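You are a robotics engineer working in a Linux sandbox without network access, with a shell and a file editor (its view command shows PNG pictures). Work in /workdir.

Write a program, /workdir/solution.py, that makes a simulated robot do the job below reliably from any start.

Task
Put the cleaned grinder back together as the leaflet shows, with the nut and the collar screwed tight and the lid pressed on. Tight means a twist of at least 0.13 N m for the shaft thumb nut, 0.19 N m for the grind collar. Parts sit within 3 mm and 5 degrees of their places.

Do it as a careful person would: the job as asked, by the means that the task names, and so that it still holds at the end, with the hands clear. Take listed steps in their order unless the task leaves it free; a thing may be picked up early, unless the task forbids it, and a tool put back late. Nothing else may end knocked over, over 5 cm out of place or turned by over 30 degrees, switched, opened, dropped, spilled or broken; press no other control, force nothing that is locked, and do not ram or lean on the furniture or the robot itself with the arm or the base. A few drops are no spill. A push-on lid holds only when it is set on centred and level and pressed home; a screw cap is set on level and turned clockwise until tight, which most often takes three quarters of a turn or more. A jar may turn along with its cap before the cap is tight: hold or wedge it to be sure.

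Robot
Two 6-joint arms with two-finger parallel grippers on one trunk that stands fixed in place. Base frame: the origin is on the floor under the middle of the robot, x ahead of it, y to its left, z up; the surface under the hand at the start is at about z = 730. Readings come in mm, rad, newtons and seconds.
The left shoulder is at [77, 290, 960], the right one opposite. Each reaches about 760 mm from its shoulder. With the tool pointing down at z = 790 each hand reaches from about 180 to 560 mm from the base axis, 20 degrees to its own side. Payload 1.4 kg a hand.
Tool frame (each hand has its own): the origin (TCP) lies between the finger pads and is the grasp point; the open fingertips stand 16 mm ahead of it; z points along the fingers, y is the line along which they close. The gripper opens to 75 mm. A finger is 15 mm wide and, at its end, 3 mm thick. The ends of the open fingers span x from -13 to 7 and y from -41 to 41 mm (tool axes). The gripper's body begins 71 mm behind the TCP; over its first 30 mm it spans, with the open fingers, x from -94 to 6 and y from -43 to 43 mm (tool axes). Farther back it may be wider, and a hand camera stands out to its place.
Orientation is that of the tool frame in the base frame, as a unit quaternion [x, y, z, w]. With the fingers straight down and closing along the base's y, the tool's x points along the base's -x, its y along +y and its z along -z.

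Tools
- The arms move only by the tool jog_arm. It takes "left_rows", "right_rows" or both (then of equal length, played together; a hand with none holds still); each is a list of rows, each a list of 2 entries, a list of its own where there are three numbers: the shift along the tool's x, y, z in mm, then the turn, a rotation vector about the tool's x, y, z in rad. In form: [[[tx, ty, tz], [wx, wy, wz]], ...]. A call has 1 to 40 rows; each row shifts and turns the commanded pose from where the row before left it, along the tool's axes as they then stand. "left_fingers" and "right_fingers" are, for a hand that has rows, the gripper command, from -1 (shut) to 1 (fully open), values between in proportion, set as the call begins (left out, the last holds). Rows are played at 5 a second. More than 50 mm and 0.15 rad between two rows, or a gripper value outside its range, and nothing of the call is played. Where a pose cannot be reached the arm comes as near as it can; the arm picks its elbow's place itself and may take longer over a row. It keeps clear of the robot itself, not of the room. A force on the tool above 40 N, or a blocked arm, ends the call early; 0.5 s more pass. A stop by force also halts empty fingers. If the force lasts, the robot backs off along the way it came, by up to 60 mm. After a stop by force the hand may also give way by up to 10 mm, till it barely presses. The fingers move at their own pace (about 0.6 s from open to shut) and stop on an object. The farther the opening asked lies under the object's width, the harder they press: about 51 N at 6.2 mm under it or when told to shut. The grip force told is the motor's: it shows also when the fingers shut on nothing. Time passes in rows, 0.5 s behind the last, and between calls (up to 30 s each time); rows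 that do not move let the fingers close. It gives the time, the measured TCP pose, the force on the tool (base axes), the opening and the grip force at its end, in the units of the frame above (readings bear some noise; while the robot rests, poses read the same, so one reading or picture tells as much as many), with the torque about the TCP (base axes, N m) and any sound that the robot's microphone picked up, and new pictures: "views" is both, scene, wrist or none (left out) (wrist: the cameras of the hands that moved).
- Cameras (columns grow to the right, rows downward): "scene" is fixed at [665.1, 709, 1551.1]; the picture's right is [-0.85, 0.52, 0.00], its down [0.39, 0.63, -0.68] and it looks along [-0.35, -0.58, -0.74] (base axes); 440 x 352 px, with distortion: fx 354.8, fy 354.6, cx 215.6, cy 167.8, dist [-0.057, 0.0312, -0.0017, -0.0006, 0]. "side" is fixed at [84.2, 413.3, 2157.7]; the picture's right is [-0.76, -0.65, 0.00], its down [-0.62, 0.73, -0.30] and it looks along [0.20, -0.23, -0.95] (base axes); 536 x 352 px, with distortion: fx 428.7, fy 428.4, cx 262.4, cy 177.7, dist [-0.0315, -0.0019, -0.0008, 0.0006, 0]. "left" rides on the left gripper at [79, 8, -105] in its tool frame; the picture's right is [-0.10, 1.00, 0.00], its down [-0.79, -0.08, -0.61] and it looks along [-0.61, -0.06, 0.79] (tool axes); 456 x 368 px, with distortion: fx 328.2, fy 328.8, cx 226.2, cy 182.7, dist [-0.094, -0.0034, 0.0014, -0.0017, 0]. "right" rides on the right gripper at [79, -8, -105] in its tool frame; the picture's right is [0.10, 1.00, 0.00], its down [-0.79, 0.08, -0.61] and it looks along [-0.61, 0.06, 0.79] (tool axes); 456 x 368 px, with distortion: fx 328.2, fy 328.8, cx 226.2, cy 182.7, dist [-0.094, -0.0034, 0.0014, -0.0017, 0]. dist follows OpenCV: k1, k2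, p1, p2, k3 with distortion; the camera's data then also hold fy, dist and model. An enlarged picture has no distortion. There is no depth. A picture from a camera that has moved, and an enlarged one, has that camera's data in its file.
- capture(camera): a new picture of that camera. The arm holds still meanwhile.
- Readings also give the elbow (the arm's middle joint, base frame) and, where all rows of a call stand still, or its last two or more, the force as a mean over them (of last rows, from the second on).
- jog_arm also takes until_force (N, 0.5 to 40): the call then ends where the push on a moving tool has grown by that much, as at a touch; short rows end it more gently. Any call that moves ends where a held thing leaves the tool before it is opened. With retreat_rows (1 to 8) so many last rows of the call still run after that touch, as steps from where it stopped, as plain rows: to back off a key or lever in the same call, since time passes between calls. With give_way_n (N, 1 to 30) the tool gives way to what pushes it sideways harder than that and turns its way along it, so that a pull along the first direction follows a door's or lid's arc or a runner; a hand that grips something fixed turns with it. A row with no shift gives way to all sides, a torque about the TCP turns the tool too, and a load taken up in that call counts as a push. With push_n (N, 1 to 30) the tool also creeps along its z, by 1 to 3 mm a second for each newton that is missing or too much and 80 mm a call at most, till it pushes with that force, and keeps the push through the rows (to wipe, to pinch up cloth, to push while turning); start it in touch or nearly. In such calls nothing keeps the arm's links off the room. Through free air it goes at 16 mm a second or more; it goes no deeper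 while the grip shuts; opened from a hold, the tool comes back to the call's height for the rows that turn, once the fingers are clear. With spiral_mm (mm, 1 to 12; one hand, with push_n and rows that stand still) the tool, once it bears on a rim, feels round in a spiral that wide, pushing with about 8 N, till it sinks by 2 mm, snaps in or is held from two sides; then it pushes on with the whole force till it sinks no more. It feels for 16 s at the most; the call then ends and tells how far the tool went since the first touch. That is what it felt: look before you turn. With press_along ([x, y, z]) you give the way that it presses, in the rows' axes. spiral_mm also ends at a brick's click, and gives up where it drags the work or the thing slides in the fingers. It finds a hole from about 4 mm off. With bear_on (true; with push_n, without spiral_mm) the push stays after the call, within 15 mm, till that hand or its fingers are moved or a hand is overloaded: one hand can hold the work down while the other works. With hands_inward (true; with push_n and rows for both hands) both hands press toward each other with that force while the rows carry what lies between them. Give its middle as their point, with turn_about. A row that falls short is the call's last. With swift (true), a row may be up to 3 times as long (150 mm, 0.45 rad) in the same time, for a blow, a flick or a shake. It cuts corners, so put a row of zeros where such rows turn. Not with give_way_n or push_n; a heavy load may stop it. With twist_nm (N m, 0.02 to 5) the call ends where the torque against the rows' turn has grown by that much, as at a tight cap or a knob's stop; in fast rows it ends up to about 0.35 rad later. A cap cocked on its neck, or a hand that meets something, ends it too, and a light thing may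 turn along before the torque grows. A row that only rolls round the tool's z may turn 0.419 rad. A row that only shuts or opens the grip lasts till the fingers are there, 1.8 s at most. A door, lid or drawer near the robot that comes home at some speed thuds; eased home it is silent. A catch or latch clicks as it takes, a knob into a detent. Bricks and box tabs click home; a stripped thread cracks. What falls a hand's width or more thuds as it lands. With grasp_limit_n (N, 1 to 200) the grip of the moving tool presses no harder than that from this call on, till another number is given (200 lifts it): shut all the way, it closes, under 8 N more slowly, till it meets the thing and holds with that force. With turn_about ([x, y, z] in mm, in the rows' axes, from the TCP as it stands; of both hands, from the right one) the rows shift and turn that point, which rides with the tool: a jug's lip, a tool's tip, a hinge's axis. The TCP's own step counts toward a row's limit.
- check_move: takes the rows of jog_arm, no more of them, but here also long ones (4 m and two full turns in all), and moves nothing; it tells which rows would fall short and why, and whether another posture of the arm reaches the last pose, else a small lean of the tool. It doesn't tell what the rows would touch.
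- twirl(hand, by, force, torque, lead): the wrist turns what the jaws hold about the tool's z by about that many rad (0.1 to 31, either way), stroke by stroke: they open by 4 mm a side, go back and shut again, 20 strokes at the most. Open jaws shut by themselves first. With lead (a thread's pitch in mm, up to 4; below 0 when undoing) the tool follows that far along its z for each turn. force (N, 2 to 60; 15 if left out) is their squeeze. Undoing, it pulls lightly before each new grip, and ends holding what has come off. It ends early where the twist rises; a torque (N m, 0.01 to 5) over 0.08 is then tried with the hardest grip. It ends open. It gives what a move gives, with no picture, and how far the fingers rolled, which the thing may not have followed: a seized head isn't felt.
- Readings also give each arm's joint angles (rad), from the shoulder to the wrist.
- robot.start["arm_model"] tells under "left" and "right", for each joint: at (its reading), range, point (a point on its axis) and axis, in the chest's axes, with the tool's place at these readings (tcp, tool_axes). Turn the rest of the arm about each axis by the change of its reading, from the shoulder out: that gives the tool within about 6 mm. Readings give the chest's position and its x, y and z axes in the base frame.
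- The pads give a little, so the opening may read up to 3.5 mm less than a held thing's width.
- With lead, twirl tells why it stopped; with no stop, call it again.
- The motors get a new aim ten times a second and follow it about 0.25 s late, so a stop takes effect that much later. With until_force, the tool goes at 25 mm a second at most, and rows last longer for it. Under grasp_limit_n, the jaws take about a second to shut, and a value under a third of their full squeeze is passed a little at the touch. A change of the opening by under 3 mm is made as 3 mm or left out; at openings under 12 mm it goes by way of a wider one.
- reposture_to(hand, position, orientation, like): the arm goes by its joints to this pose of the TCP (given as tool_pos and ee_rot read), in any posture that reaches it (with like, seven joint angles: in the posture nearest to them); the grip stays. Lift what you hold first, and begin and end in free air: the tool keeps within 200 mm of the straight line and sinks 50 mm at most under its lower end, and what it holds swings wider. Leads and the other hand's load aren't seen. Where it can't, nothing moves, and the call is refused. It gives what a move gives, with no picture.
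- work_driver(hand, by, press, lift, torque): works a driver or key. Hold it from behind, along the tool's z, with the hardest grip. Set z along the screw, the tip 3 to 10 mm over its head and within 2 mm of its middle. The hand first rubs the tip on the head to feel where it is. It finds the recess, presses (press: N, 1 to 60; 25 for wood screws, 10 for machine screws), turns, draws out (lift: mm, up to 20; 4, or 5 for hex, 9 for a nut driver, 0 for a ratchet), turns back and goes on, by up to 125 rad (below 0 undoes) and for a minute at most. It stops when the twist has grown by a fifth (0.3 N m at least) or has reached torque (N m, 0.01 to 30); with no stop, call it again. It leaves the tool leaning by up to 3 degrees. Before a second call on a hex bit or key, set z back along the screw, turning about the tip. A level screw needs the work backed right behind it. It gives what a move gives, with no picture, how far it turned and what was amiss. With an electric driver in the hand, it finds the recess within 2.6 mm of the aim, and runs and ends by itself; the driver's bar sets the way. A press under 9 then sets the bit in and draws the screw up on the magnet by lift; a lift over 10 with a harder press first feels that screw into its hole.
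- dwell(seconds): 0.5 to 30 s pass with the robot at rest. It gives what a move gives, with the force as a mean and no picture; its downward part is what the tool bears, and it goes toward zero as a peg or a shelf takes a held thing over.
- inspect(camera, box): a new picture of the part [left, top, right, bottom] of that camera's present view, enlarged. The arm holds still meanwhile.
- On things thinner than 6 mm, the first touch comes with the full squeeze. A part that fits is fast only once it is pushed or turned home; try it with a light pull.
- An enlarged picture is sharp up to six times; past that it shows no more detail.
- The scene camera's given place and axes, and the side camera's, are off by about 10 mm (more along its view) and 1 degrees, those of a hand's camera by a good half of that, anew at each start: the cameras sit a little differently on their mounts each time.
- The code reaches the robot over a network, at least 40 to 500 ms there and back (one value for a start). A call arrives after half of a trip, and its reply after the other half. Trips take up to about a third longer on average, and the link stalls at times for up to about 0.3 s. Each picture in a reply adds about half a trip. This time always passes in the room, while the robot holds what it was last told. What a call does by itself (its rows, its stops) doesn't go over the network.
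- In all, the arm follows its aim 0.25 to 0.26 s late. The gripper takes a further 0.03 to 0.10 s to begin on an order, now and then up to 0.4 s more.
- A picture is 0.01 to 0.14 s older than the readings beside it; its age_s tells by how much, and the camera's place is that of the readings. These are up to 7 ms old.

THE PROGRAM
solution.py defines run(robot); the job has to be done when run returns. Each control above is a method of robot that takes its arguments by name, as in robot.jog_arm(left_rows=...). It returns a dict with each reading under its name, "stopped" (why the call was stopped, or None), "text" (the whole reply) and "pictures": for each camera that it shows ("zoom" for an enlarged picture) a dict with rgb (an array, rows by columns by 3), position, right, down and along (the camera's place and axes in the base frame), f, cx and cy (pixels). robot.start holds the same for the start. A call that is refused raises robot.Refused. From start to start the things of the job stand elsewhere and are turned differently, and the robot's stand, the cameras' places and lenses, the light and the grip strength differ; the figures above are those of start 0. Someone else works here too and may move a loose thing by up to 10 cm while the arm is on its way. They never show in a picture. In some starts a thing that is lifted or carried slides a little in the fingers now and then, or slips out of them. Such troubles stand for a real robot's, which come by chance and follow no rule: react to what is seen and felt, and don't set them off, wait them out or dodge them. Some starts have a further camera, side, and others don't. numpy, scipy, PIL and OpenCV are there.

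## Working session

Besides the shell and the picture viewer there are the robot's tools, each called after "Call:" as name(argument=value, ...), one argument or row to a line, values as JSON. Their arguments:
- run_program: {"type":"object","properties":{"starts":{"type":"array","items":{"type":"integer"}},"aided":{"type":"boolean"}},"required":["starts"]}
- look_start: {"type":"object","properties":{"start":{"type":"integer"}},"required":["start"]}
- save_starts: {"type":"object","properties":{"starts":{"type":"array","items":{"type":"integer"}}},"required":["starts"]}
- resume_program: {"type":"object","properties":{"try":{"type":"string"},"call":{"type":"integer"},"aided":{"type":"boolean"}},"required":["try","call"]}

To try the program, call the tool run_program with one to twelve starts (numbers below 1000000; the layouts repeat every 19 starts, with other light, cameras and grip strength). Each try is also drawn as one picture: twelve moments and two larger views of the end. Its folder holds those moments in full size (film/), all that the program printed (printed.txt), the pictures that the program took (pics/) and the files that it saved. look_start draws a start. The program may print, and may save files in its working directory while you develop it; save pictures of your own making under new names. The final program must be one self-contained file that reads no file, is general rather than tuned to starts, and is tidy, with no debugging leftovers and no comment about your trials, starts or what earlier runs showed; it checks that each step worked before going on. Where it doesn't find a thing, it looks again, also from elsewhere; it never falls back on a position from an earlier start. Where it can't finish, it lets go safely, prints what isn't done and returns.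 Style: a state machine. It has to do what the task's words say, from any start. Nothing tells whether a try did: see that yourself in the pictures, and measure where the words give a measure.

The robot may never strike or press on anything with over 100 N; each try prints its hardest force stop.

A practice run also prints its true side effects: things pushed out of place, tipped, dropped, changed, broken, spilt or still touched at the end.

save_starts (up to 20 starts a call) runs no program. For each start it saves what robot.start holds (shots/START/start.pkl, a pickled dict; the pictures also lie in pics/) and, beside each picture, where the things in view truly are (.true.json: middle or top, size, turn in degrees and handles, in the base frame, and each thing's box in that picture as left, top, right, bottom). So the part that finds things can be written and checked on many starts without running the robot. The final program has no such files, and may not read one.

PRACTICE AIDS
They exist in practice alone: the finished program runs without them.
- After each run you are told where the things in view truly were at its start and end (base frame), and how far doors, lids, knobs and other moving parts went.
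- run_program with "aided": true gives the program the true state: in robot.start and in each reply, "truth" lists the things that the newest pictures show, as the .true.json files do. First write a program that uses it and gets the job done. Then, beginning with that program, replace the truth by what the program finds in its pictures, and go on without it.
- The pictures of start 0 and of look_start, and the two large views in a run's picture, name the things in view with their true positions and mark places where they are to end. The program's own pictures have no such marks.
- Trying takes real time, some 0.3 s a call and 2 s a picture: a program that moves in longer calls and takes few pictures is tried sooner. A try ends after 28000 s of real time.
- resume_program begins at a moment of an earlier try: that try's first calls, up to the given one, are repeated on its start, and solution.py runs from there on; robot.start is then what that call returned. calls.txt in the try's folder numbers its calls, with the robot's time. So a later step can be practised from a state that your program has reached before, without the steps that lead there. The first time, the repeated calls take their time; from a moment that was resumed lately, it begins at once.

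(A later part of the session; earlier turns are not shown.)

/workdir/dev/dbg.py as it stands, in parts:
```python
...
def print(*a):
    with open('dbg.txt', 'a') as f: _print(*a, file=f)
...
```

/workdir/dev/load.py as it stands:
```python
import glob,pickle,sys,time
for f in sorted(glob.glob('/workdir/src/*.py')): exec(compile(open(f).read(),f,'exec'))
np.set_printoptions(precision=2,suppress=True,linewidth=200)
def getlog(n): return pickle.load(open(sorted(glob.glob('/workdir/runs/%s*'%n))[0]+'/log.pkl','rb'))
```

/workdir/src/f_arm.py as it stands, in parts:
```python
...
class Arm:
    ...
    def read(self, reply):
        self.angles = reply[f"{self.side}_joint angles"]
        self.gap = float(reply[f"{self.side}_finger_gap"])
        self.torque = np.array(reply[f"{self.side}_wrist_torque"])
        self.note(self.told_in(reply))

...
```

```bash
cd /workdir && cat src/f_arm.py; cat dev/dbg.py dev/e_common.py
```

```text
# ---------------------------------------------------------------- the arms

class Setback(Exception):
    """A step did not work out; the state machine decides what to do next."""


def probes(shape):
    """Points on a shape's edges, as balls without size."""
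    points = shape.points[::max(1, len(shape.points) // 150)]
    return np.c_[points, np.zeros(len(points))]


def moved(frame, balls):
    return np.c_[apply(frame, balls[:, :3]), balls[:, 3]]


class Arm:
    """One arm: where its hand truly is, and how it is moved.

    `q` are the joint angles as read.  The errors between them and the true pose are the stand's
    shift and turn, an offset for each joint, the sag of four joints, and a drift for the rest.
    """

    DRIFT = np.array([0.8, 0.8, 0.8, 0.002, 0.002, 0.002])
    ERRORS = np.r_[8, 8, 5, 0.015, 0.015, 0.01, 0.002, 0.01, 0.01, 0.05, 0.05, 0.05, 5e-4, 5e-4, 0.005, 0.006, DRIFT]
    SAG = (0.0006, 0.0003, 0.006, 0.015)
    STIFFNESS = np.array([80, 80, 80, 10, 10, 10])
    MASSES = np.array([1.47, 0.98, 0.47, 0.4, 0.7])
    LAG = np.array([2, 4, 5, 3, 3, 3]) * 1e-3
    WIND_UP = np.array([24, 48, 36, 36, 36, 36]) * 1e-3
    GIRTH = [45] * 10 + [55, 48]
    RUN_UP = 22.0

    def __init__(self, robot, side, belief):
        self.robot, self.side, self.belief = robot, side, belief
        self.chain = Chain(robot.start["arm_model"][side], np.round(robot.start["chest position"]))
        self.span = belief.add(np.r_[np.zeros(12), self.SAG, np.zeros(6)], self.ERRORS)
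        self.told = self.aim = self.told_in(robot.start)
        self.adrift, self.play, self.bias, self.played = True, 0.0, np.zeros(3), 0
        self.load, self.width, self.errand, self.spoilt = None, 0.0, None, []
        self.read(robot.start)
        belief.constrain(self.jacobian()[:3], apply(inverse(self.frame), self.told[:3, 3]), [5] * 3)
        outward = np.sign(self.chain.base[1])
        self.home = hand_down(self.chain.base * (1, 1, 0) + (300, 130 * outward, 1000), 0.4 * outward, 15 * DEG)
        self.lens = robot.start["pictures"][side]
        mount = inverse(self.told) @ camera_frame(self.lens)
        self.camera = Thing(belief, "camera", mount, (3.6, 3.6, 7.7, 0.007, 0.007, 0.007), self)
        self.fingers = Thing(belief, "fingers", np.eye(4), (0.1, 0.1, 0.1, 0.002, 0.002, 0.002), self)

    def told_in(self, reply):
        return pose(Rotation.from_quat(reply[f"{self.side}_ee_rot"]).as_matrix(), reply[f"{self.side}_tool_pos"])

    def read(self, reply):
        self.angles = reply[f"{self.side}_joint angles"]
        self.gap = float(reply[f"{self.side}_finger_gap"])
        self.torque = np.array(reply[f"{self.side}_wrist_torque"])
        self.note(self.told_in(reply))

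    def note(self, told):
        distance, angle = gap_between(self.told, told)
        if distance + 250 * angle > 0.3:
            self.belief.fade(slice(self.span.stop - 6, self.span.stop),
                             math.exp(-(distance + 250 * angle + 2) / 120), self.DRIFT)
        self.told = told
        self.q, aimed = self.chain.solve(told), self.chain.solve(self.aim)
        if self.q is None:
            self.q = np.array(self.angles)[Chain.JOINTS]
        if aimed is not None and not self.adrift:
            self.play = -0.002 * np.clip((aimed[0] - self.q[0]) / 0.003, -1, 1)

    # The error model

    def weights(self, q):
        """Torques of gravity on the four joints that sag."""
        points, axes, tool = self.chain.links(q)
        wrist = apply(tool, self.chain.wrist)
        centres = np.array([(points[1] + points[2]) / 2, 0.55 * points[2] + 0.45 * points[3],
                            (points[3] + wrist) / 2, wrist, apply(tool, (-44, 0, -100))])
        arms = [self.MASSES[j - 1:] @ (centres[j - 1:] - points[j]) for j in range(1, 5)]
        return (np.cross(arms, -9.81e-3 * UP) * axes[1:5]).sum(axis=1)

    def bend(self, q):
        errors = self.belief.mean[self.span]
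        return errors[6:12] + np.r_[self.play, errors[12:16] * self.weights(q), 0]

    def ends(self):
        """The errors before and behind the joints, as poses."""
        errors, base = self.belief.mean[self.span], self.chain.base
        return shift(*base) @ twist(errors[:6]) @ shift(*-base), twist(errors[16:])

    def frame_at(self, q):
        stand, drift = self.ends()
        return stand @ self.chain.forward(q + self.bend(q)) @ drift

    @property
    def frame(self):
        return self.frame_at(self.q)

    def joints_for(self, frame):
        """The readings at which the hand truly has this pose; None out of reach."""
        stand, drift = self.ends()
        true = self.chain.solve(inverse(stand) @ frame @ inverse(drift))
        return None if true is None else true - self.bend(true - self.belief.mean[self.span][6:12])

    def strain(self, frames, pitch, least=0.05):
        """How awkward each of a stack of poses is for a hand that should lean by `pitch`; infinite if it is impossible."""
        stand, drift = self.ends()
        q = self.chain.solve_all(inverse(stand) @ frames @ inverse(drift)) - self.belief.mean[self.span][6:12]
        slack, (back, side, along) = self.chain.slack(q), frames[:, 2, :3].T
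        lean = np.arctan2(-back, -along)
        costs = (0.35 * np.abs(q[:, 5]) + 0.4 * np.abs(q[:, 4] - math.pi / 2) + 5 * np.maximum(0, 0.2 - slack)
                 + 2 * np.abs(side) + 1.15 * np.abs(lean - pitch) + 2 * np.maximum(0, np.abs(lean) - 0.6))
        for failed in self.spoilt:
            turned_by = 3 - (frames[:, :3, :3] * failed[:3, :3]).sum(axis=(1, 2))
            costs += 1.2 * np.exp(-8 * turned_by) * (np.linalg.norm(frames[:, :3, 3] - failed[:3, 3], axis=1) < 100)
        return np.where((slack > least) & (along < -0.34) & (np.abs(side) < 0.55), costs, np.inf)

    def jacobian(self):
        points, axes, tool = self.chain.links(self.q + self.bend(self.q))
        joints = adjoint(inverse(tool)) @ np.c_[np.cross(points, axes), axes].T
        result = np.zeros((6, len(self.belief.mean)))
        result[:, self.span] = np.c_[adjoint(inverse(tool) @ shift(*self.chain.base)), joints,
                                     joints[:, 1:5] * self.weights(self.q), np.eye(6)]
        return result

    def balls(self, q, gap=None, frame=None):
        """The arm as balls (x, y, z, radius): coarse and as read, or, given a gap, with the true hand in detail."""
        points, _, tool = self.chain.links(q)
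        frame = tool if gap is None else frame
        links = np.vstack([np.linspace(points[1], points[2], 6), np.linspace(points[2], points[3], 6)[1:], points[4]])
        hand = COARSE_HAND if gap is None else hand_balls(round(gap))
        return np.vstack([np.c_[links, self.GIRTH], moved(frame, hand)])

    def load_balls(self):
        return moved(self.load.local, probes(self.load.shape)) if self.load else None

    # Moving

    def rows(self, aims):
        """Rows of jog_arm through these commanded poses, and the pose after each."""
        rows, poses = [], [self.aim]
        for aim in aims:
            start = poses[-1]
            distance, angle = gap_between(start, aim)
            count = max(1, math.ceil(distance / 48), math.ceil(angle / 0.145))
            for k in range(count):
                poses.append(between(start, aim, (k + 1) / count))
                step = untwist(inverse(poses[-2]) @ poses[-1])
                rows.append([step[:3].tolist(), step[3:].tolist()])
        return rows, poses[1:]

    def jog(self, aims, gap=None, **options):
        """Play commanded poses.  Returns the last reply; `adrift` tells that the aim is no longer known."""
        rows, poses = self.rows(aims)
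        self.played += len(rows)
        if gap is not None:
            options[f"{self.side}_fingers"] = float(np.clip(gap / 37.5 - 1, -1, 1))
        for i in range(0, len(rows), 40):
            reply = self.robot.jog_arm(**{f"{self.side}_rows": rows[i:i + 40]}, **options)
            cut_short = bool(reply["stopped"]) or "out of reach" in reply["text"]
            self.aim = poses[:i + 40][-1]
            self.adrift = self.adrift or cut_short or "push_n" in options
            self.read(reply)
            if cut_short or "push_n" in options:
                self.aim = self.told
                break
        return reply

    def follow(self, path, gap=None, **options):
        """Play joint angles; a move that is cut short is a setback."""
        reply = self.jog([self.chain.forward(q) for q in path], gap, **options)
        if reply["stopped"] or "out of reach" in reply["text"]:
            raise Setback(f"the {self.side} arm was stopped: {reply['stopped'] or 'out of reach'}")

    def paced(self, path):
        """A closely spaced path thinned to rows as long as allowed, slowing toward both ends."""
        path = np.vstack([self.q, path])
        poses = [self.chain.forward(q) for q in path]
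        lengths = np.cumsum([0] + [max(np.divide(gap_between(a, b), (46, 0.14))) for a, b in zip(poses, poses[1:])])
        marks = np.cumsum(np.r_[0.5, np.ones(math.ceil(lengths[-1] + 0.1) - 1), 0.4, 0.15, 0])
        return np.array([np.interp(marks * lengths[-1] / marks[-1], lengths, joint) for joint in path.T]).T

    def objection(self, path):
        """Why the robot would not go through these joint angles; empty if it would."""
        poses = [self.aim] + [self.chain.forward(q) for q in path[::math.ceil(len(path) / 40)]]
        steps = [untwist(inverse(a) @ b) for a, b in zip(poses, poses[1:])]
        try:
            reply = self.robot.check_move(**{f"{self.side}_rows": [[s[:3].tolist(), s[3:].tolist()] for s in steps]})
        except self.robot.Refused:
            return ""
        return reply.get(f"{self.side} hand would fall short") or ""

    def regain(self):
        """In free air: make sure of the commanded pose, which is lost at a stop and creeps over many rows."""
        if self.adrift or self.played > 150:
            self.aim = self.told if self.adrift else self.aim
            try:
                self.read(self.robot.reposture_to(
                    hand=self.side, position=self.aim[:3, 3].tolist(), like=list(self.angles),
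                    orientation=Rotation.from_matrix(self.aim[:3, :3]).as_quat().tolist()))
                self.adrift, self.played = False, 0
            except self.robot.Refused:
                pass

    def grip(self, gap, force=200):
        self.jog([self.aim], gap, grasp_limit_n=force)

    def line(self, goal, way, heights):
        """Joint angles for poses that lie back from a goal by these heights."""
        path = [self.joints_for(shift(*(np.asarray(way) * height)) @ goal) for height in heights]
        if min(self.chain.slack(q) for q in path) < 0:
            raise Setback(f"the {self.side} arm cannot reach there")

    def glide(self, goal, way, gain, **options):
        """Come in to a pose against the direction `way`, with each joint turning one way so that its lag repeats.

        What the hand misses by is made up for in the next glide.
        """
        shares = np.array([0.5, 1, 1, 0.7, 0.4, 0.15, 0, 0, 0])
        path = self.line(shift(*self.bias) @ goal, way, self.RUN_UP * np.array([0.7, 1, 1, 0.85, 0.7, 0.5, 0.3, 0.12, 0]))
        signs = np.where(path[-1] - path[1] > -2e-3, 1, -1)
        extra = signs * np.maximum(self.WIND_UP - signs * (path[-1] - path[1]), 0)
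        self.follow(path - shares[:, None] * extra + signs * self.LAG, **options)
        self.bias = np.clip(self.bias + gain * np.clip(goal[:3, 3] - self.frame[:3, 3], -4, 4), -6, 6)

    def advance(self, goal, step=3.0, **options):
        """Go straight on to a pose near by, keeping the lag that the joints have."""
        count = math.ceil(gap_between(self.frame, goal)[0] / step)
        offset = goal[:3, 3] - self.frame[:3, 3]
        path = self.line(self.frame, offset, np.arange(count + 1) / count)
        self.follow(path[1:] - path[0] + self.chain.solve(self.aim), **options)

    def settle(self, goal, gaps, within):
        """Bring an empty hand to a pose near by.  Going from one gap to the other shakes the joints free of friction."""
        for _ in range(4):
            aim = shift(*self.bias) @ goal
            count = math.ceil(gap_between(self.frame, aim)[0] / 8 + 0.01)
            self.follow(self.line(aim, self.frame[:3, 3] - aim[:3, 3], np.arange(count)[::-1] / count), gaps[0])
            self.grip(gaps[1])
            miss = goal[:3, 3] - self.frame[:3, 3]
            if norm(miss @ goal[:3, :3] * (1, 0.5, 1)) < within:
                break
            self.bias = np.clip(self.bias + 0.5 * miss, -5, 5)
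            within *= 1.15

    def line_up(self, goal, way, height, within, look=lambda: None, **options):
        """Come to rest at a height over goal(), at most `within` to its side, with the joints ready to go on."""
        looked = None
        for gain in (0.8, 0.5, 0.4, 0.4):
            self.glide(shift(*(height * way)) @ goal(), way, gain, **options)
            if looked is None or gap_between(looked, self.frame)[0] > 3:
                looked = self.frame
                look()
            if norm(np.cross(goal()[:3, 3] - self.frame[:3, 3], way)) < within:
                break
            within *= 1.25

    def slide(self, offset, step=10.0, gap=None, **options):
        """Move straight by an offset in the base frame."""
        count = math.ceil(norm(offset) / step)
        path = self.line(self.frame, offset, np.arange(1, count + 1) / count)
        self.follow(path + self.LAG * np.clip((path[-1] - self.q) / 0.01, -1, 1), gap, **options)

    def wiggle(self, goal, reach, force):
        """Press with a force at a pose while circling ever wider, till the hand sinks or truly strays by `reach`."""
        lean, start, way = self.lean(PAD, force), self.frame[:3, 3], unit(force)

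        def circle(radii):
            angles = heading(self.frame[:3, 3] - start) + 0.9 * np.arange(len(radii))
            self.follow([self.line(goal, (math.cos(a), math.sin(a), 0), [r])[0] + lean for a, r in zip(angles, radii)])

        for radius in (2.5, 3.7, 4.8, 6, 7):
            circle([radius] * 9)
            gone = self.frame[:3, 3] - start
            if gone @ way > 1.5 or norm(np.cross(gone, way)) > reach:
                break
        circle(np.linspace(radius, 0, 10))

    def lean(self, point, force):
        """How far the joints are told to go on so that a point of the hand presses with a force."""
        points, axes, _ = self.chain.links(self.q)
        torques = (np.cross(apply(self.told, point) - points, force) * axes).sum(axis=1) / 1000
        return torques * (1 / self.STIFFNESS + np.r_[0, self.SAG, 0])

# ======== debugging hooks (not part of the final program)
import pickle, time, os, traceback
np.set_printoptions(precision=2, suppress=True, linewidth=200)
NAMES = {"body": "blue grinder body", "cup": "catch cup", "chute": "grinder chute", "sweeper": "brass sweeper", "cone": "cone burr", "spacer": "white spacer", "nut": "shaft thumb nut", "spring": "carrier spring", "carrier": "red burr carrier", "ring": "ring burr", "collar": "grind collar", "guard": "orange bean guard", "hopper": "blue hopper", "bellows": "rubber bellows", "lid": "walnut bellows lid"}
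DBG = dict(n=0, truth=None, calls=0, t=0, log=[], t0=time.time(), text=False)
_print = print
def print(*a):
    with open('dbg.txt', 'a') as f: _print(*a, file=f)
def say(*a): print(*a); _print(*a)
class Spy:
    def __init__(s, r): s._r = r; s.start = r.start; s.Refused = r.Refused; DBG['truth'] = r.start.get('truth'); DBG['last'] = r.start
    def __getattr__(s, name):
        f = getattr(s._r, name)
        def call(**k):
            DBG['calls'] += 1
            o = f(**k); DBG['t'] = o.get('time', DBG['t']); DBG['last'] = o
            if o.get('truth'): DBG['truth'] = o['truth']
            extra = [l for l in o['text'].split('\n') if l.strip() and not l.startswith(('left_', 'right_', 'chest', 'time', 'picture', 'truth', 'left joints allow', 'right joints allow'))]
            if name not in ('inspect', 'capture', 'check_move') and (extra and DBG['text'] or o.get('stopped') or any(w in o['text'] for w in ('sound', 'reach', 'thud', 'click', 'crack'))):
                print('   [%d %s]' % (DBG['calls'], name), ' | '.join(extra)[:400], 'STOP:%s' % o['stopped'] if o.get('stopped') else '')
            return o
        return call
def stamp(): return '[c%d t%.0f r%.0f]' % (DBG['calls'], DBG['t'], time.time() - DBG['t0'])
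def truth_err(thing):
    if not DBG['truth'] or thing.kind not in NAMES: return ''
    ts = [t for t in DBG['truth'] if t['name'] == NAMES[thing.kind]]
    if not ts: return 'no truth'
    m = apply(thing.frame, (38.7, 0, 87)) if thing.kind == 'body' else thing.middle
    t = min(ts, key=lambda t: norm(m - t['centre']))
    return 'err %s tilt %.1f/%s' % (np.round(m - t['centre'], 1), angle_between(thing.frame[:3, 2], UP) / DEG, t.get('tilt'))
def jpg(v):
    if not hasattr(v, 'jpg'): v.jpg = cv2.imencode('.jpg', v.rgb, [1, 96])[1]
    return v.jpg
def mark(view, shape, frame, covers, colour):
    if not hasattr(view, 'canvas'):
        view.canvas = cv2.resize(np.ascontiguousarray(view.rgb[..., ::-1]), None, fx=1.5, fy=1.5, interpolation=cv2.INTER_CUBIC); DBG['n'] += 1; view.n = DBG['n']; view.label = ''
    p, _ = view.edges(shape, frame, covers)
    for u in view.project(apply(frame, p)): cv2.circle(view.canvas, tuple(((u + 0.5) * 24 - 8).astype(int)), 12, colour, -1, cv2.LINE_AA, 4)
def flush(view, label):
    view.label += ' ' + label
    im = np.ascontiguousarray(view.canvas[::-1, ::-1] if getattr(view, 'flip', True) else view.canvas).copy(); cv2.putText(im, '%d%s' % (view.n, view.label), (3, 20), 0, 0.7, (0, 255, 255), 2)
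    os.makedirs('dbg', exist_ok=True); cv2.imwrite('dbg/%03d.jpg' % view.n, im, [1, 90])
_fit = Bench.fit
def fit_dbg(self, view, camera, thing, shape=None, covers=None, **k):
    if hasattr(view, "hands") or thing.kind == "board": return _fit(self, view, camera, thing, shape, covers, **k)
    before = thing.frame; rel0 = inverse(camera.frame) @ before
    r = _fit(self, view, camera, thing, shape, covers, **k)
    view.frame = camera.frame
    mark(view, shape or thing.shape, thing.frame, self.covers(thing) if covers is None else covers, (0, 255, 0) if r else (0, 0, 255))
    flush(view, '%s:%s' % (thing.kind, '%.2f' % r.score if r else 'X'))
    c = (shape or thing.shape).points.mean(axis=0) if thing.kind != 'body' else np.array([0, 0, 150.])
    d = apply(inverse(camera.frame) @ thing.frame, c) - apply(rel0, c)
    print('   pic%d %s %s %s moved(cam) %s %s' % (view.n, getattr(camera.holder, 'side', 'scene')[0], thing.kind, '%.2f/%d' % (r.score, r.count) if r else 'FAIL', np.round(d, 1), truth_err(thing)))
    DBG['log'].append(dict(n=view.n, kind=thing.kind, pic=dict(jpg=jpg(view), f=view.f, cx=view.middle[0], cy=view.middle[1], position=view.eye.copy(), right=view.frame[:3, 0], down=view.frame[:3, 1], along=view.frame[:3, 2]), frame=thing.frame, ok=bool(r), hands=[(a.gap, a.frame) for a in self.arms], things=[(t.kind, t.frame) for t in self.things], truth=DBG['truth']))
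    return r
Bench.fit = fit_dbg
def shot(bench, arm, points=None, spare=10, label='shot'):
    v = bench.snap(arm, points, spare); mark(v, Shape(), np.eye(4), (), (0, 0, 0)); flush(v, label); print('   pic%d %s' % (v.n, label))
    DBG['log'].append(dict(n=v.n, kind=label, pic=dict(jpg=jpg(v), f=v.f, cx=v.middle[0], cy=v.middle[1], position=v.eye.copy(), right=v.frame[:3, 0], down=v.frame[:3, 1], along=v.frame[:3, 2]), hands=[(a.gap, a.frame) for a in bench.arms], things=[(t.kind, t.frame) for t in bench.things], truth=DBG['truth']))
    return v
def save_log(): pickle.dump(DBG['log'], open('log.pkl', 'wb'))
def from_truth(bench, truth):
    out = {}
    for t in truth:
        kind = [k for k, n in NAMES.items() if n == t['name']]
        if not kind: continue
        kind = kind[0]; S = SHAPES[kind]; tl = 0.002 if t['tilt'] < 1 else 0.3
        if kind == 'body': F = shift(*t['centre']) @ spin(z=(t['yaw'] - 90) * DEG) @ shift(-38.7, 0, -87); sp = [5, 5, .3 if t['tilt'] < 1 else 5, tl / 3, tl / 3, 0.03]
        else:
            F = shift(*t['centre']) @ spin(z=t['yaw'] * DEG) @ shift(z=-(S.low[2] + S.high[2]) / 2); sp = [4, 4, .3 if t['tilt'] < 1 else 3, tl, tl, 0.5]
        th = bench.add(kind, F, sp); out.setdefault(kind, []).append(th)
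        if kind == 'spacer' and abs(t['centre'][2] - 750) < 1: out['board'] = [bench.add('board', shift(t['centre'][0] + 20, t['centre'][1] - 375, 740), [3, 3, .1, .001, .001, .01])]
    return out
def traced(cls, name, show):
    f = getattr(cls, name)
    def g(self, *a, **k):
        t = time.process_time(); r = f(self, *a, **k); x = show(self, r, time.process_time() - t, *a, **k)
        if x is not None: print('   ' + name, x)
        return r
    setattr(cls, name, g)
traced(Arm, 'glide', lambda s, r, t, goal, way, gain, **k: 'miss %s bias %s' % (goal[:3, 3] - s.frame[:3, 3], s.bias))
traced(Arm, 'advance', lambda s, r, t, goal, *a, **k: 'miss %s' % (goal[:3, 3] - s.frame[:3, 3]))
traced(Arm, 'wiggle', lambda s, r, t, goal, *a, **k: 'miss %s' % (goal[:3, 3] - s.frame[:3, 3]))
traced(Arm, 'settle', lambda s, r, t, goal, *a, **k: 'miss %s bias %s' % (goal[:3, 3] - s.frame[:3, 3], s.bias))
traced(Arm, 'grip', lambda s, r, t, *a, **k: '%s -> %.1f read-aim %s' % (a, s.gap, s.told[:3, 3] - s.aim[:3, 3]))
def once(x):
    if x != DBG.get('once'): DBG['once'] = x; return x
traced(Fitter, 'offset', lambda s, r, t, *a: once('%s tilt %.1f' % (r[0], r[1] / DEG)))
traced(Planner, 'plan_grasp', lambda s, g, t, part, F, *a: None if norm(F - part.frame) > 1e-6 else '%.1fs %s' % (t, g and (g.arm.side, round(float(g.cost), 2), float(g.width), float(g.opening), 'pitch %.0f/%.0f' % (angle_between((F @ g.local)[:3, 2], -UP) / DEG, angle_between(g.local[:3, 2], -UP) / DEG), 'pad %s' % apply(g.local, PAD))))
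class Pk(pickle.Pickler):
    def persistent_id(s, o): return 'robot' if isinstance(o, Spy) else o.__name__ if isinstance(o, type) and globals().get(o.__name__) is o else None
def checkpoint(b, tag):
    with open('cp_%s.pkl' % tag, 'wb') as f: Pk(f).dump(b)
    say('CHECKPOINT', tag, 'call', DBG['calls'], stamp())
def restore(robot, path):
    class U(pickle.Unpickler):
        def persistent_load(s, p): return robot if p == 'robot' else globals()[p]
    return U(open(path, 'rb')).load()
traced(Fastener, 'lag', lambda s, r, t, arm: once('%.2f T %s gap %.1f' % (r / DEG, arm.torque, arm.gap)))
traced(Fastener, 'plan_strokes', lambda s, r, t, part: '%.1fs %s pitch %.0f range %.2f' % (t, r[0].side, angle_between(r[1][:3, 2], -UP) / DEG, r[2][0] - r[2][1]))
traced(Fastener, 'turn', lambda s, r, t, arm, part, local, angles, heights, *a, **k: '%s %s %s pad %s bias %s %s' % (np.array(angles), np.array(heights), a, apply(inverse(s.body.frame) @ arm.frame, PAD), arm.bias, truth_of(part.kind)))
def truth_of(kind): return [(t['centre'], t['yaw'], t['tilt']) for t in DBG['truth'] or [] if t['name'] == NAMES[kind]]
DBG['wrench'] = []
_read = Arm.read
def read_dbg(self, reply):
    _read(self, reply)
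    if not self.adrift: DBG['wrench'].append((self.side, self.chain.solve(self.aim), self.q, reply[self.side + '_contact_force'], self.torque))
Arm.read = read_dbg
def save_log(): pickle.dump(DBG['log'], open('log.pkl', 'wb')); pickle.dump(DBG['wrench'], open('wrench.pkl', 'wb'))

LIMIT = 600
class Timeout(BaseException): pass
def watchdog(seconds):
    import threading, signal, sys
    def hard():
        print('WATCHDOG hard exit'); sys.stdout.flush(); os._exit(3)
    t = threading.Timer(seconds + 60, hard); t.daemon = True; t.start()
    try:
        def h(*a): raise Timeout()
        signal.signal(signal.SIGALRM, h); signal.alarm(int(seconds))
    except ValueError: print('no alarm')
    return t
def run(robot):
    t = watchdog(LIMIT); robot = Spy(robot)
    try: work(robot)
    except (Exception, Timeout): print(traceback.format_exc()); say(traceback.format_exc().split('\n')[-2][:200])
    save_log(); say(stamp()); t.cancel()
```

```bash
cd /workdir && ls runs | tail -12; grep -h "misfit" runs/037_start*/dbg.txt runs/038*/dbg.txt | cut -c1-150; cat dev/lg.py; cat /tmp/t3.py; cat dev/ol.py; sed -n '/"chute"/,+8p' src/c_models.py | head -40
```

```text
036_start16
036_start17
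036_start5
036_start8
036_start9
037_start0
037_start11
037_start2
037_start3
037_start8
037_start9
038_start11
   misfit 0.25 true [([88.1, 0.9, 24.0], 0)]
   misfit 0.25 true [([88.1, 0.9, 24.0], 0)]
   misfit 0.83 true [([70.9, 0.5, 88.0], 5)]
   misfit 0.83 true [([70.9, 0.5, 88.0], 5)]
   misfit 0.37 true [([89.7, 1.0, 24.0], 0)]
   misfit 0.37 true [([89.7, 1.0, 24.0], 0)]
   misfit 0.76 true [([71.7, -0.0, 88.0], 5)]
   misfit 0.76 true [([71.7, -0.0, 88.0], 5)]
   misfit 0.22 true [([89.0, -1.2, 24.2], 4)]
   misfit 0.22 true [([89.0, -1.2, 24.2], 4)]
   misfit 0.76 true [([71.9, -0.9, 88.2], 9)]
   misfit 0.76 true [([71.9, -0.9, 88.2], 9)]
   misfit 0.20 true [([89.1, -0.9, 24.2], 4)]
   misfit 0.20 true [([89.1, -0.9, 24.2], 4)]
   misfit 0.59 true [([71.4, -0.6, 88.3], 9)]
   misfit 0.59 true [([71.4, -0.6, 88.3], 9)]
   misfit 0.26 true [([89.7, 0.1, 24.0], 7)]
   misfit 0.26 true [([89.7, 0.1, 24.0], 7)]
   misfit 0.71 true [([71.2, 0.1, 88.4], 9)]
   misfit 0.71 true [([71.2, 0.1, 88.4], 9)]
   misfit 0.28 true [([90.7, -0.0, 24.0], 0)]
   misfit 0.28 true [([90.7, -0.0, 24.0], 0)]
   misfit 0.54 true [([71.7, -1.0, 89.0], 4)]
   misfit 0.54 true [([71.7, -1.0, 89.0], 4)]
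import sys,glob,re
run,pat=sys.argv[1],sys.argv[2] if len(sys.argv)>2 else ''
f=sorted(glob.glob('/workdir/runs/%s'%run))[-1]+'/dbg.txt'; L=open(f).read().split('\n')
if pat:
    i=next(k for k,l in enumerate(L) if re.search(pat,l)); n=int(sys.argv[3]) if len(sys.argv)>3 else 60
    L=L[i+min(n,0):i+max(n,1)]
for l in L:
    if re.search(r'pic\d+ . (body|fingers) 0\.',l): continue
    l=re.sub(r'\s+',' ',l).replace('[ ','[').replace('moved(cam)','mv').replace('np.float64','')
    l=re.sub(r'(-?\d+\.\d)\d+',r'\1',l) if not re.search('pic|misfit|locate|lag',l) else l
    print(l[:190])
exec(open('/workdir/dev/ol.py').read())
for path,kind in (('037_start11/cp_01.pkl','chute'),('037_start2/cp_00.pkl','cup')):
    b=restore(path); part=[p for p in b.parts if p.kind==kind][0]
    g=b.plan_grasp(part,part.frame,b.arms[:1],b.families(part,b.to_seat(part))); arm=g.arm
    place_arm(arm,part.frame@g.local,g.width); b.hold(arm,part,g); place_arm(arm,shift(z=30)@arm.frame); o=b.other(arm); place_arm(o,o.home)
    c,seat,drop=b.to_seat(part,False)(arm,inverse(part.local),arm.gap+1)
    print(c,arm.q,why(b,arm,arm.q))
    for h in (0,10,20,40,60,90):
        F=shift(z=h+RECIPES[kind].guide+25)@b.body.frame@seat@inverse(part.local); q=arm.joints_for(F); print(h,q,why(b,arm,q))
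        print('  ',len(list(itertools.islice(b.room(arm).routes(q,arm.gap,arm.load_balls()),3))))
exec(open('/workdir/dev/load.py').read())
class Fake:
    class Refused(Exception): pass
    def check_move(s,**k): return {}
def restore(path):
    class U(pickle.Unpickler):
        def persistent_load(s, p): return Fake() if p == 'robot' else globals()[p]
    return U(open('/workdir/runs/'+path, 'rb')).load()
def place_arm(arm,F,gap=None):
    arm.adrift=True; arm.note(arm.chain.forward(arm.joints_for(F))); arm.aim=arm.told
    if gap is not None: arm.gap=gap
def why(b,arm,q,load=True):
    F=arm.frame_at(q); balls=arm.balls(q,arm.gap,F); n=len(balls)
    if arm.load: balls=np.vstack([balls,moved(F,arm.load_balls())])
    out=[]
    for t in b.things:
        if t is arm.load: continue
        d=t.shape.distance(apply(inverse(t.frame),balls[:,:3]),70)-balls[:,3]
        if d.min()<14: out.append('%s %.1f %s'%(t.kind,d.min(),'load' if d.argmin()>=n else 'link%d'%d.argmin() if d.argmin()<12 else 'hand'))
    return out,'robot %.0f alone %.0f slack %.2f'%(b.room(arm).from_robot(q),b.room(arm,alone=True).from_robot(q),arm.chain.slack(q))
    "chute": chute_shape(),
    "sweeper": sweeper_shape(),
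    "cone": cone_shape(),
    "spacer": turned([(4.55, 0.2), (8.3, 0.2), (8.3, 3.8), (4.55, 3.8)], (1,)),
    "nut": turned([(4.25, 0), (9, 0), (8.85, 11.85), (4.25, 11.85)], (1,)),
    "spring": turned([(3.05, 0), (4.5, 0), (4.5, 14), (3.05, 14)], (1,)),
    "carrier": carrier_shape(),
    "ring": turned([(17, 0), (23.5, 0), (23.5, 22), (20.3, 22)], (1,), (1, 2, 3)),
    "collar": turned([(40.5, 0), (44, 0), (44, 23.2), (44, 25.3), (43.05, 26.4), (28.3, 26.4), (28.3, 45), (23.5, 45),
```

```bash
cd /workdir && cat src/c_models.py
```

```text
# ---------------------------------------------------------------- the hand, the grinder and its parts

TABLE, BOARD = 730.0, 740.0
TURN = 2 * math.pi

# Sections of a finger: z, front x, back x, and from half the opening out: pad, front edge, back edge.
FINGER = np.array([(16.0, 6.95, -3.3, -0.57, 2.8, 2.8), (-10.55, 7.0, -27.85, 0.89, 7.65, 6.6),
                   (-34.0, 7.2, -49.5, 2.18, 17.15, 14.1), (-52.4, 7.45, -70.0, 3.2, 24.6, 21.0),
                   (-70.2, 7.9, -85.0, 4.2, 24.0, 21.0)])
HAND_BALLS = np.array([(x, y, z, 8) for x in np.linspace(-87, -1, 8) for y in np.linspace(-36, 36, 7) for z in (-78, -94)] +
                      [(-44, 0, -115, 35), (-44, 0, -150, 35), (-85, 0, -118, 28),
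                       (82, 0, -110, 28), (50, 0, -132, 16), (15, 0, -148, 16)], float)
# The hand as the robot's own check for collisions sees it.
COARSE_HAND = np.array([(x, side * y, z, r) for side in (1, -1) for x, y, z, r in (
    (-9, 39, 9, 19), (5, 56, -40, 12), (-20, 63, -70, 14), (-74, 52, -58, 19), (-35, 55, -31, 13),
    (-35, 5, -140, 37), (32, 5, -140, 17), (71, 13, -107, 17), (90, 16, -112, 13))], float)
PAD = np.array([0.5, 0.0, 13.0])


@functools.lru_cache(64)
def hand_shape(gap):
    """The gripper, with the edges that its own camera sees."""
    shape = Shape()
    for side in (1, -1):
        levels = [[(x, side * (gap / 2 + y), z) for x, y in ((front, pad), (front, thick), (back, thin), (back, pad))]
                  for z, front, back, pad, thick, thin in FINGER]
        for lower, upper in zip(levels, levels[1:]):
            shape.hull(lower + upper)
        shape.path([level[1] for level in levels])
        shape.path([level[3] for level in levels[:3]])
        shape.edge(np.linspace(levels[0][0], levels[0][1], 8)[1:-1], [(0, 1, 0)] * 6)
    shape.box((-96, 11), (-62, 62), (-101, -66), shown=False)
    shape.lathe([(0, -200), (30, -200), (30, -101), (0, -101)], centre=(-44, 0))
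    return shape


@functools.lru_cache(64)
def hand_balls(gap):
    """The gripper as balls (x, y, z, radius) for testing room; they grow with the distance from the tips."""
    balls = []
    for k, z in enumerate(np.r_[17, 14, 11, 8:-68:-3.5]):
        front, _, pad, thick, thin = (np.interp(-z, -FINGER[:, 0], FINGER[:, column]) for column in range(1, 6))
        back = z - 25.5
        inner = int((front - back) / (3.5 + 0.15 * (17 - z))) if k < 5 or k % 2 else 0
        for share in np.linspace(0, 1, 2 + inner):
            for y in (pad, thick + share * (thin - thick)):
                balls += [(front + share * (back - front), side * (gap / 2 + y), z, 0.03 * (17 - z)) for side in (1, -1)]
    return np.vstack([balls, HAND_BALLS])


def turned(profile, sides=(), rims=None, period=0.0):
    shape = Shape(1.0, period)
    shape.lathe(profile, [i for i, (r, _) in enumerate(profile) if r] if rims is None else rims, sides)
    return shape


def rounded(x, half_x, half_y, radius):
    """Outline of a rectangle with round corners whose middle is at (x, 0)."""
    return [(x + sx * (half_x - radius) + radius * math.cos(angle), sy * (half_y - radius) + radius * math.sin(angle))
            for k, (sx, sy) in enumerate(((1, 1), (-1, 1), (-1, -1), (1, -1)))
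            for angle in np.linspace(k, k + 1, 5) * TURN / 4]


SLOTS = [TURN / 6, TURN / 2, -TURN / 6]
BASE_MIDDLE = 38.7
BOARD_OUTLINE, BASE_OUTLINE = rounded(0, 160, 420, 12), rounded(BASE_MIDDLE, 90, 55, 21.3)
POST, DOCK, PEGS = (-20, 375, 8), (-83.5, 215, 0), [(5, y, 0) for y in (130, 182.5, 235)]


def body_shape():
    """Origin under the shaft, x toward the cup."""
    shape = Shape(1.5, TURN)
    floor, top, inner, outer = 129.8, 150.0, 29.7, 39.7
    shape.lathe([(0, floor), (4, floor), (4, 172.6), (3, 174.3), (0, 174.3)], (1, 2, 3), (1,))
    wall = [(inner, floor), (inner, top), (outer, top), (outer, floor)]
    for slot in SLOTS:
        arc = (slot + 17 * DEG, slot + 103 * DEG)
        shape.lathe(wall, (0, 1, 2), (2,), arc=arc)
        for angle in arc:
            shape.path(apply(spin(z=angle), [(r, 0, z) for r, z in wall + wall[:1]]))
        shape.lathe([(0, floor), (2.23, floor), (2.23, 138.2), (1.26, 139.2), (0, 139.2)], (1, 3), (1,),
                    centre=(35 * math.cos(slot), 35 * math.sin(slot)))
    shape.lathe([(0, 23.6), (42.4, 23.6), (42.4, 126.1), (41.3, 127.5), (41.3, floor), (0, floor)], (1, 2, 3, 4), (1,))
    shape.box((39, 54.5), (-12, 12), (98.1, 115.9))
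    shape.path([(x, y, 115.9) for x, y in ((45.5, -8.8), (51.9, -8.8), (51.9, 8.8), (45.5, 8.8), (45.5, -8.8))])
    shape.lathe([(27.9, 23.6), (27.9, 25.6), (32.1, 25.6), (32.1, 23.6)], range(4), centre=(89.9, 0))
    shape.prism(BASE_OUTLINE, 9, 23.6, levels=(9, 23.6))
    shape.box((-40, 117), (-44, 44), (0, 9), shown=False)
    return shape


def chute_shape():
    """Origin in the spout's mouth, x away from the tower."""
    shape = turned([(8, 0), (11, 0), (11, 37.7), (9.2, 39.9), (0, 39.9), (0, 25), (8, 25)], (1,), (0, 1, 2), TURN)
    shape.circle(9.2, 39.9, arc=(-2.3, 2.3))
    shape.prism([(-6.3, -10.6), (-39.6, -10.6), (-39.6, 10.6), (-6.3, 10.6)], 26, 39.7, corners=range(4))
    for z in (26, 39.7):
        shape.path([(-6.3, -10.6, z), (-39.6, -10.6, z), (-39.6, 10.6, z), (-6.3, 10.6, z)])
    shape.box((-38.5, -33.5), (-8, 8), (11.7, 26))
    return shape


def sweeper_shape():
    shape = turned([(4.65, 0), (19.8, 0), (19.8, 2.45), (8.85, 2.45), (8.85, 12), (4.65, 12)], (3,), period=TURN / 3)
    for k in range(3):
        shape.box((8.85, 19.55), (-0.92, 0.92), (2.45, 5.2), spin(z=k * TURN / 3))
    return shape


def cone_shape():
    shape = turned([(4.55, 0), (14.3, 0), (9.7, 17.2), (4.55, 17.2)], (), (0, 3), TURN / 9)
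    shape.fluted(14.9, 0.63, 9, 0.3, 3.13)
    shape.fluted(10.1, 0.43, 9, 17.2)
    return shape


def carrier_shape():
    shape = turned([(21.3, 0), (29, 0), (29, 24), (26.1, 24), (25, 22.7), (25, 6.9), (21.3, 6.9)], (1,),
                   period=TURN / 3)
    for k in range(3):
        shape.box((28.5, 39.3), (-5.4, 5.4), (9.2, 12.8), spin(z=k * TURN / 3))
    return shape


def guard_shape():
    shape = turned([(17.55, 0.5), (21.5, 0.9), (21.5, 9.8), (17.55, 10)], (1,))
    shape.lathe([(0, 8.4), (10.8, 8.4), (10.8, 10), (6.3, 10), (6.3, 28.4), (4.9, 30), (0, 30)], range(1, 6), (3,))
    return shape


def board_shape():
    """Origin in the middle of its top, y along its length."""
    shape = Shape(6.0)
    shape.prism(BOARD_OUTLINE, TABLE - BOARD, 0, levels=(0,))
    shape.lathe([(0, 0), (5.5, 0), (5.5, 8), (0, 8)], centre=POST[:2])
    for peg in PEGS:
        shape.lathe([(0, 0), (2, 0), (2, 6), (0, 6)], centre=peg[:2])
    return shape


def dock_shape():
    """The board's holder for the chute."""
    shape = Shape()
    shape.box((-7.7, 7.7), (-12, 12), (0, 28))
    return shape


def leaflet_shape():
    """The card and its stand.  Origin on the table under the middle of its lower edge, x to its back."""
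    shape = Shape(6.0)
    corners = [(x, y, z) for x, z in ((0, 0), (155, 268), (260, 0)) for y in (-212, 212)]
    shape.hull(corners)
    shape.path([corners[i] for i in (0, 2, 3, 1, 0)])
    return shape


def unseen_shape():
    """All that lies on the table below a level."""
    shape = Shape()
    shape.hull(list(itertools.product((170, 1000), (-800, 800), (-300, 0))))
    return shape


def trunk_shape():
    """The robot's stand, in the base frame."""
    shape = Shape()
    shape.box((-200, 156), (-425, 425), (700, 850), shown=False)
    shape.box((-200, 30), (-60, 60), (700, 1600), shown=False)
    for y in (-300, 300):
        shape.lathe([(0, 850), (51, 850), (51, 1015), (0, 1015)], centre=(60, y))
    return shape


SHAPES = {
    "trunk": trunk_shape(),
    "unseen": unseen_shape(),
    "board": board_shape(),
    "dock": dock_shape(),
    "leaflet": leaflet_shape(),
    "body": body_shape(),
    "cup": turned([(0, 0), (26.5, 0), (26.5, 58), (24.3, 58), (24.3, 3.4), (0, 3.4)], (1,)),
    "chute": chute_shape(),
    "sweeper": sweeper_shape(),
    "cone": cone_shape(),
    "spacer": turned([(4.55, 0.2), (8.3, 0.2), (8.3, 3.8), (4.55, 3.8)], (1,)),
    "nut": turned([(4.25, 0), (9, 0), (8.85, 11.85), (4.25, 11.85)], (1,)),
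    "spring": turned([(3.05, 0), (4.5, 0), (4.5, 14), (3.05, 14)], (1,)),
    "carrier": carrier_shape(),
    "ring": turned([(17, 0), (23.5, 0), (23.5, 22), (20.3, 22)], (1,), (1, 2, 3)),
    "collar": turned([(40.5, 0), (44, 0), (44, 23.2), (44, 25.3), (43.05, 26.4), (28.3, 26.4), (28.3, 45), (23.5, 45),
                      (22.6, 43.9), (22.6, 26.2), (18.9, 26.2), (18.9, 23.1), (40.5, 23.1)], (1, 5),
                     (0, 1, 2, 3, 4, 5, 6, 7, 8, 10, 11)),
    "guard": guard_shape(),
    "hopper": turned([(18.7, 0), (22, 0), (22, 7), (28.5, 7), (28.5, 36), (25.8, 36), (25.8, 22), (18.7, 11.7)],
                     (3,), (0, 1, 3, 4, 5, 7)),
    "bellows": turned([(22.5, 0), (25, 0), (25, 6), (27.8, 6), (28, 38), (22.5, 38)], (3,), (0, 1, 3, 4, 5)),
    "lid": turned([(0, 0), (22, 0), (22, 7), (28.5, 7), (28.5, 16), (26.5, 18), (0, 18)], (3,), (1, 3, 4, 5)),
}
```

```bash
cd /workdir && python3 - <<'E'
import pickle
exec(open('dev/load.py').read())
for r in ('037_start0','037_start11','037_start9','038_start11'):
    L=pickle.load(open('runs/%s/log.pkl'%r,'rb'))
    for t in L[-1]['truth']:
        if t['name'] in ('grinder chute','blue grinder body'): print(r,t)
E
grep -n "offset\|true" runs/038_start11/dbg.txt | tail; ls runs/037_start0; grep -i chute runs/037_start0/*.txt | grep -v dbg | head
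```

```text
037_start0 {'name': 'blue grinder body', 'centre': [488.0, 5.0, 827.0], 'size': [110.0, 180.0, 174.0], 'yaw': 82.0, 'tilt': 0, 'foot_top_z': [740.0, 914.0]}
037_start0 {'name': 'grinder chute', 'centre': [520.0, 1.0, 848.0], 'size': [22.0, 50.0, 40.0], 'yaw': 82.0, 'tilt': 5, 'foot_top_z': [826.0, 870.0]}
037_start11 {'name': 'blue grinder body', 'centre': [377.0, -5.0, 827.0], 'size': [110.0, 180.0, 174.0], 'yaw': -90.0, 'tilt': 0, 'foot_top_z': [740.0, 914.0]}
037_start11 {'name': 'grinder chute', 'centre': [344.0, -5.0, 848.0], 'size': [22.0, 50.0, 40.0], 'yaw': -90.0, 'tilt': 5, 'foot_top_z': [826.0, 870.0]}
037_start9 {'name': 'blue grinder body', 'centre': [427.0, -105.0, 827.0], 'size': [110.0, 180.0, 174.0], 'yaw': -90.0, 'tilt': 0, 'foot_top_z': [740.0, 914.0]}
037_start9 {'name': 'grinder chute', 'centre': [394.0, -104.0, 849.0], 'size': [22.0, 50.0, 40.0], 'yaw': -91.0, 'tilt': 4, 'foot_top_z': [827.0, 870.0]}
038_start11 {'name': 'blue grinder body', 'centre': [377.0, -5.0, 827.0], 'size': [110.0, 180.0, 174.0], 'yaw': -90.0, 'tilt': 0, 'foot_top_z': [740.0, 914.0]}
038_start11 {'name': 'grinder chute', 'centre': [344.0, -5.0, 848.0], 'size': [22.0, 50.0, 40.0], 'yaw': -90.0, 'tilt': 5, 'foot_top_z': [826.0, 870.0]}
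17:   offset [-0.56 -0.38 -2.28] tilt 5.0
35:   offset [-0.58 -0.62 -2.28] tilt 4.9
calls.txt
cp_00.pkl
cp_01.pkl
cp_02.pkl
dbg
dbg.txt
film
film.png
log.pkl
pan
pics
printed.txt
solution.py
wrench.pkl
runs/037_start0/printed.txt:! chute: the chute does not go in [c249 t424 r541]
```

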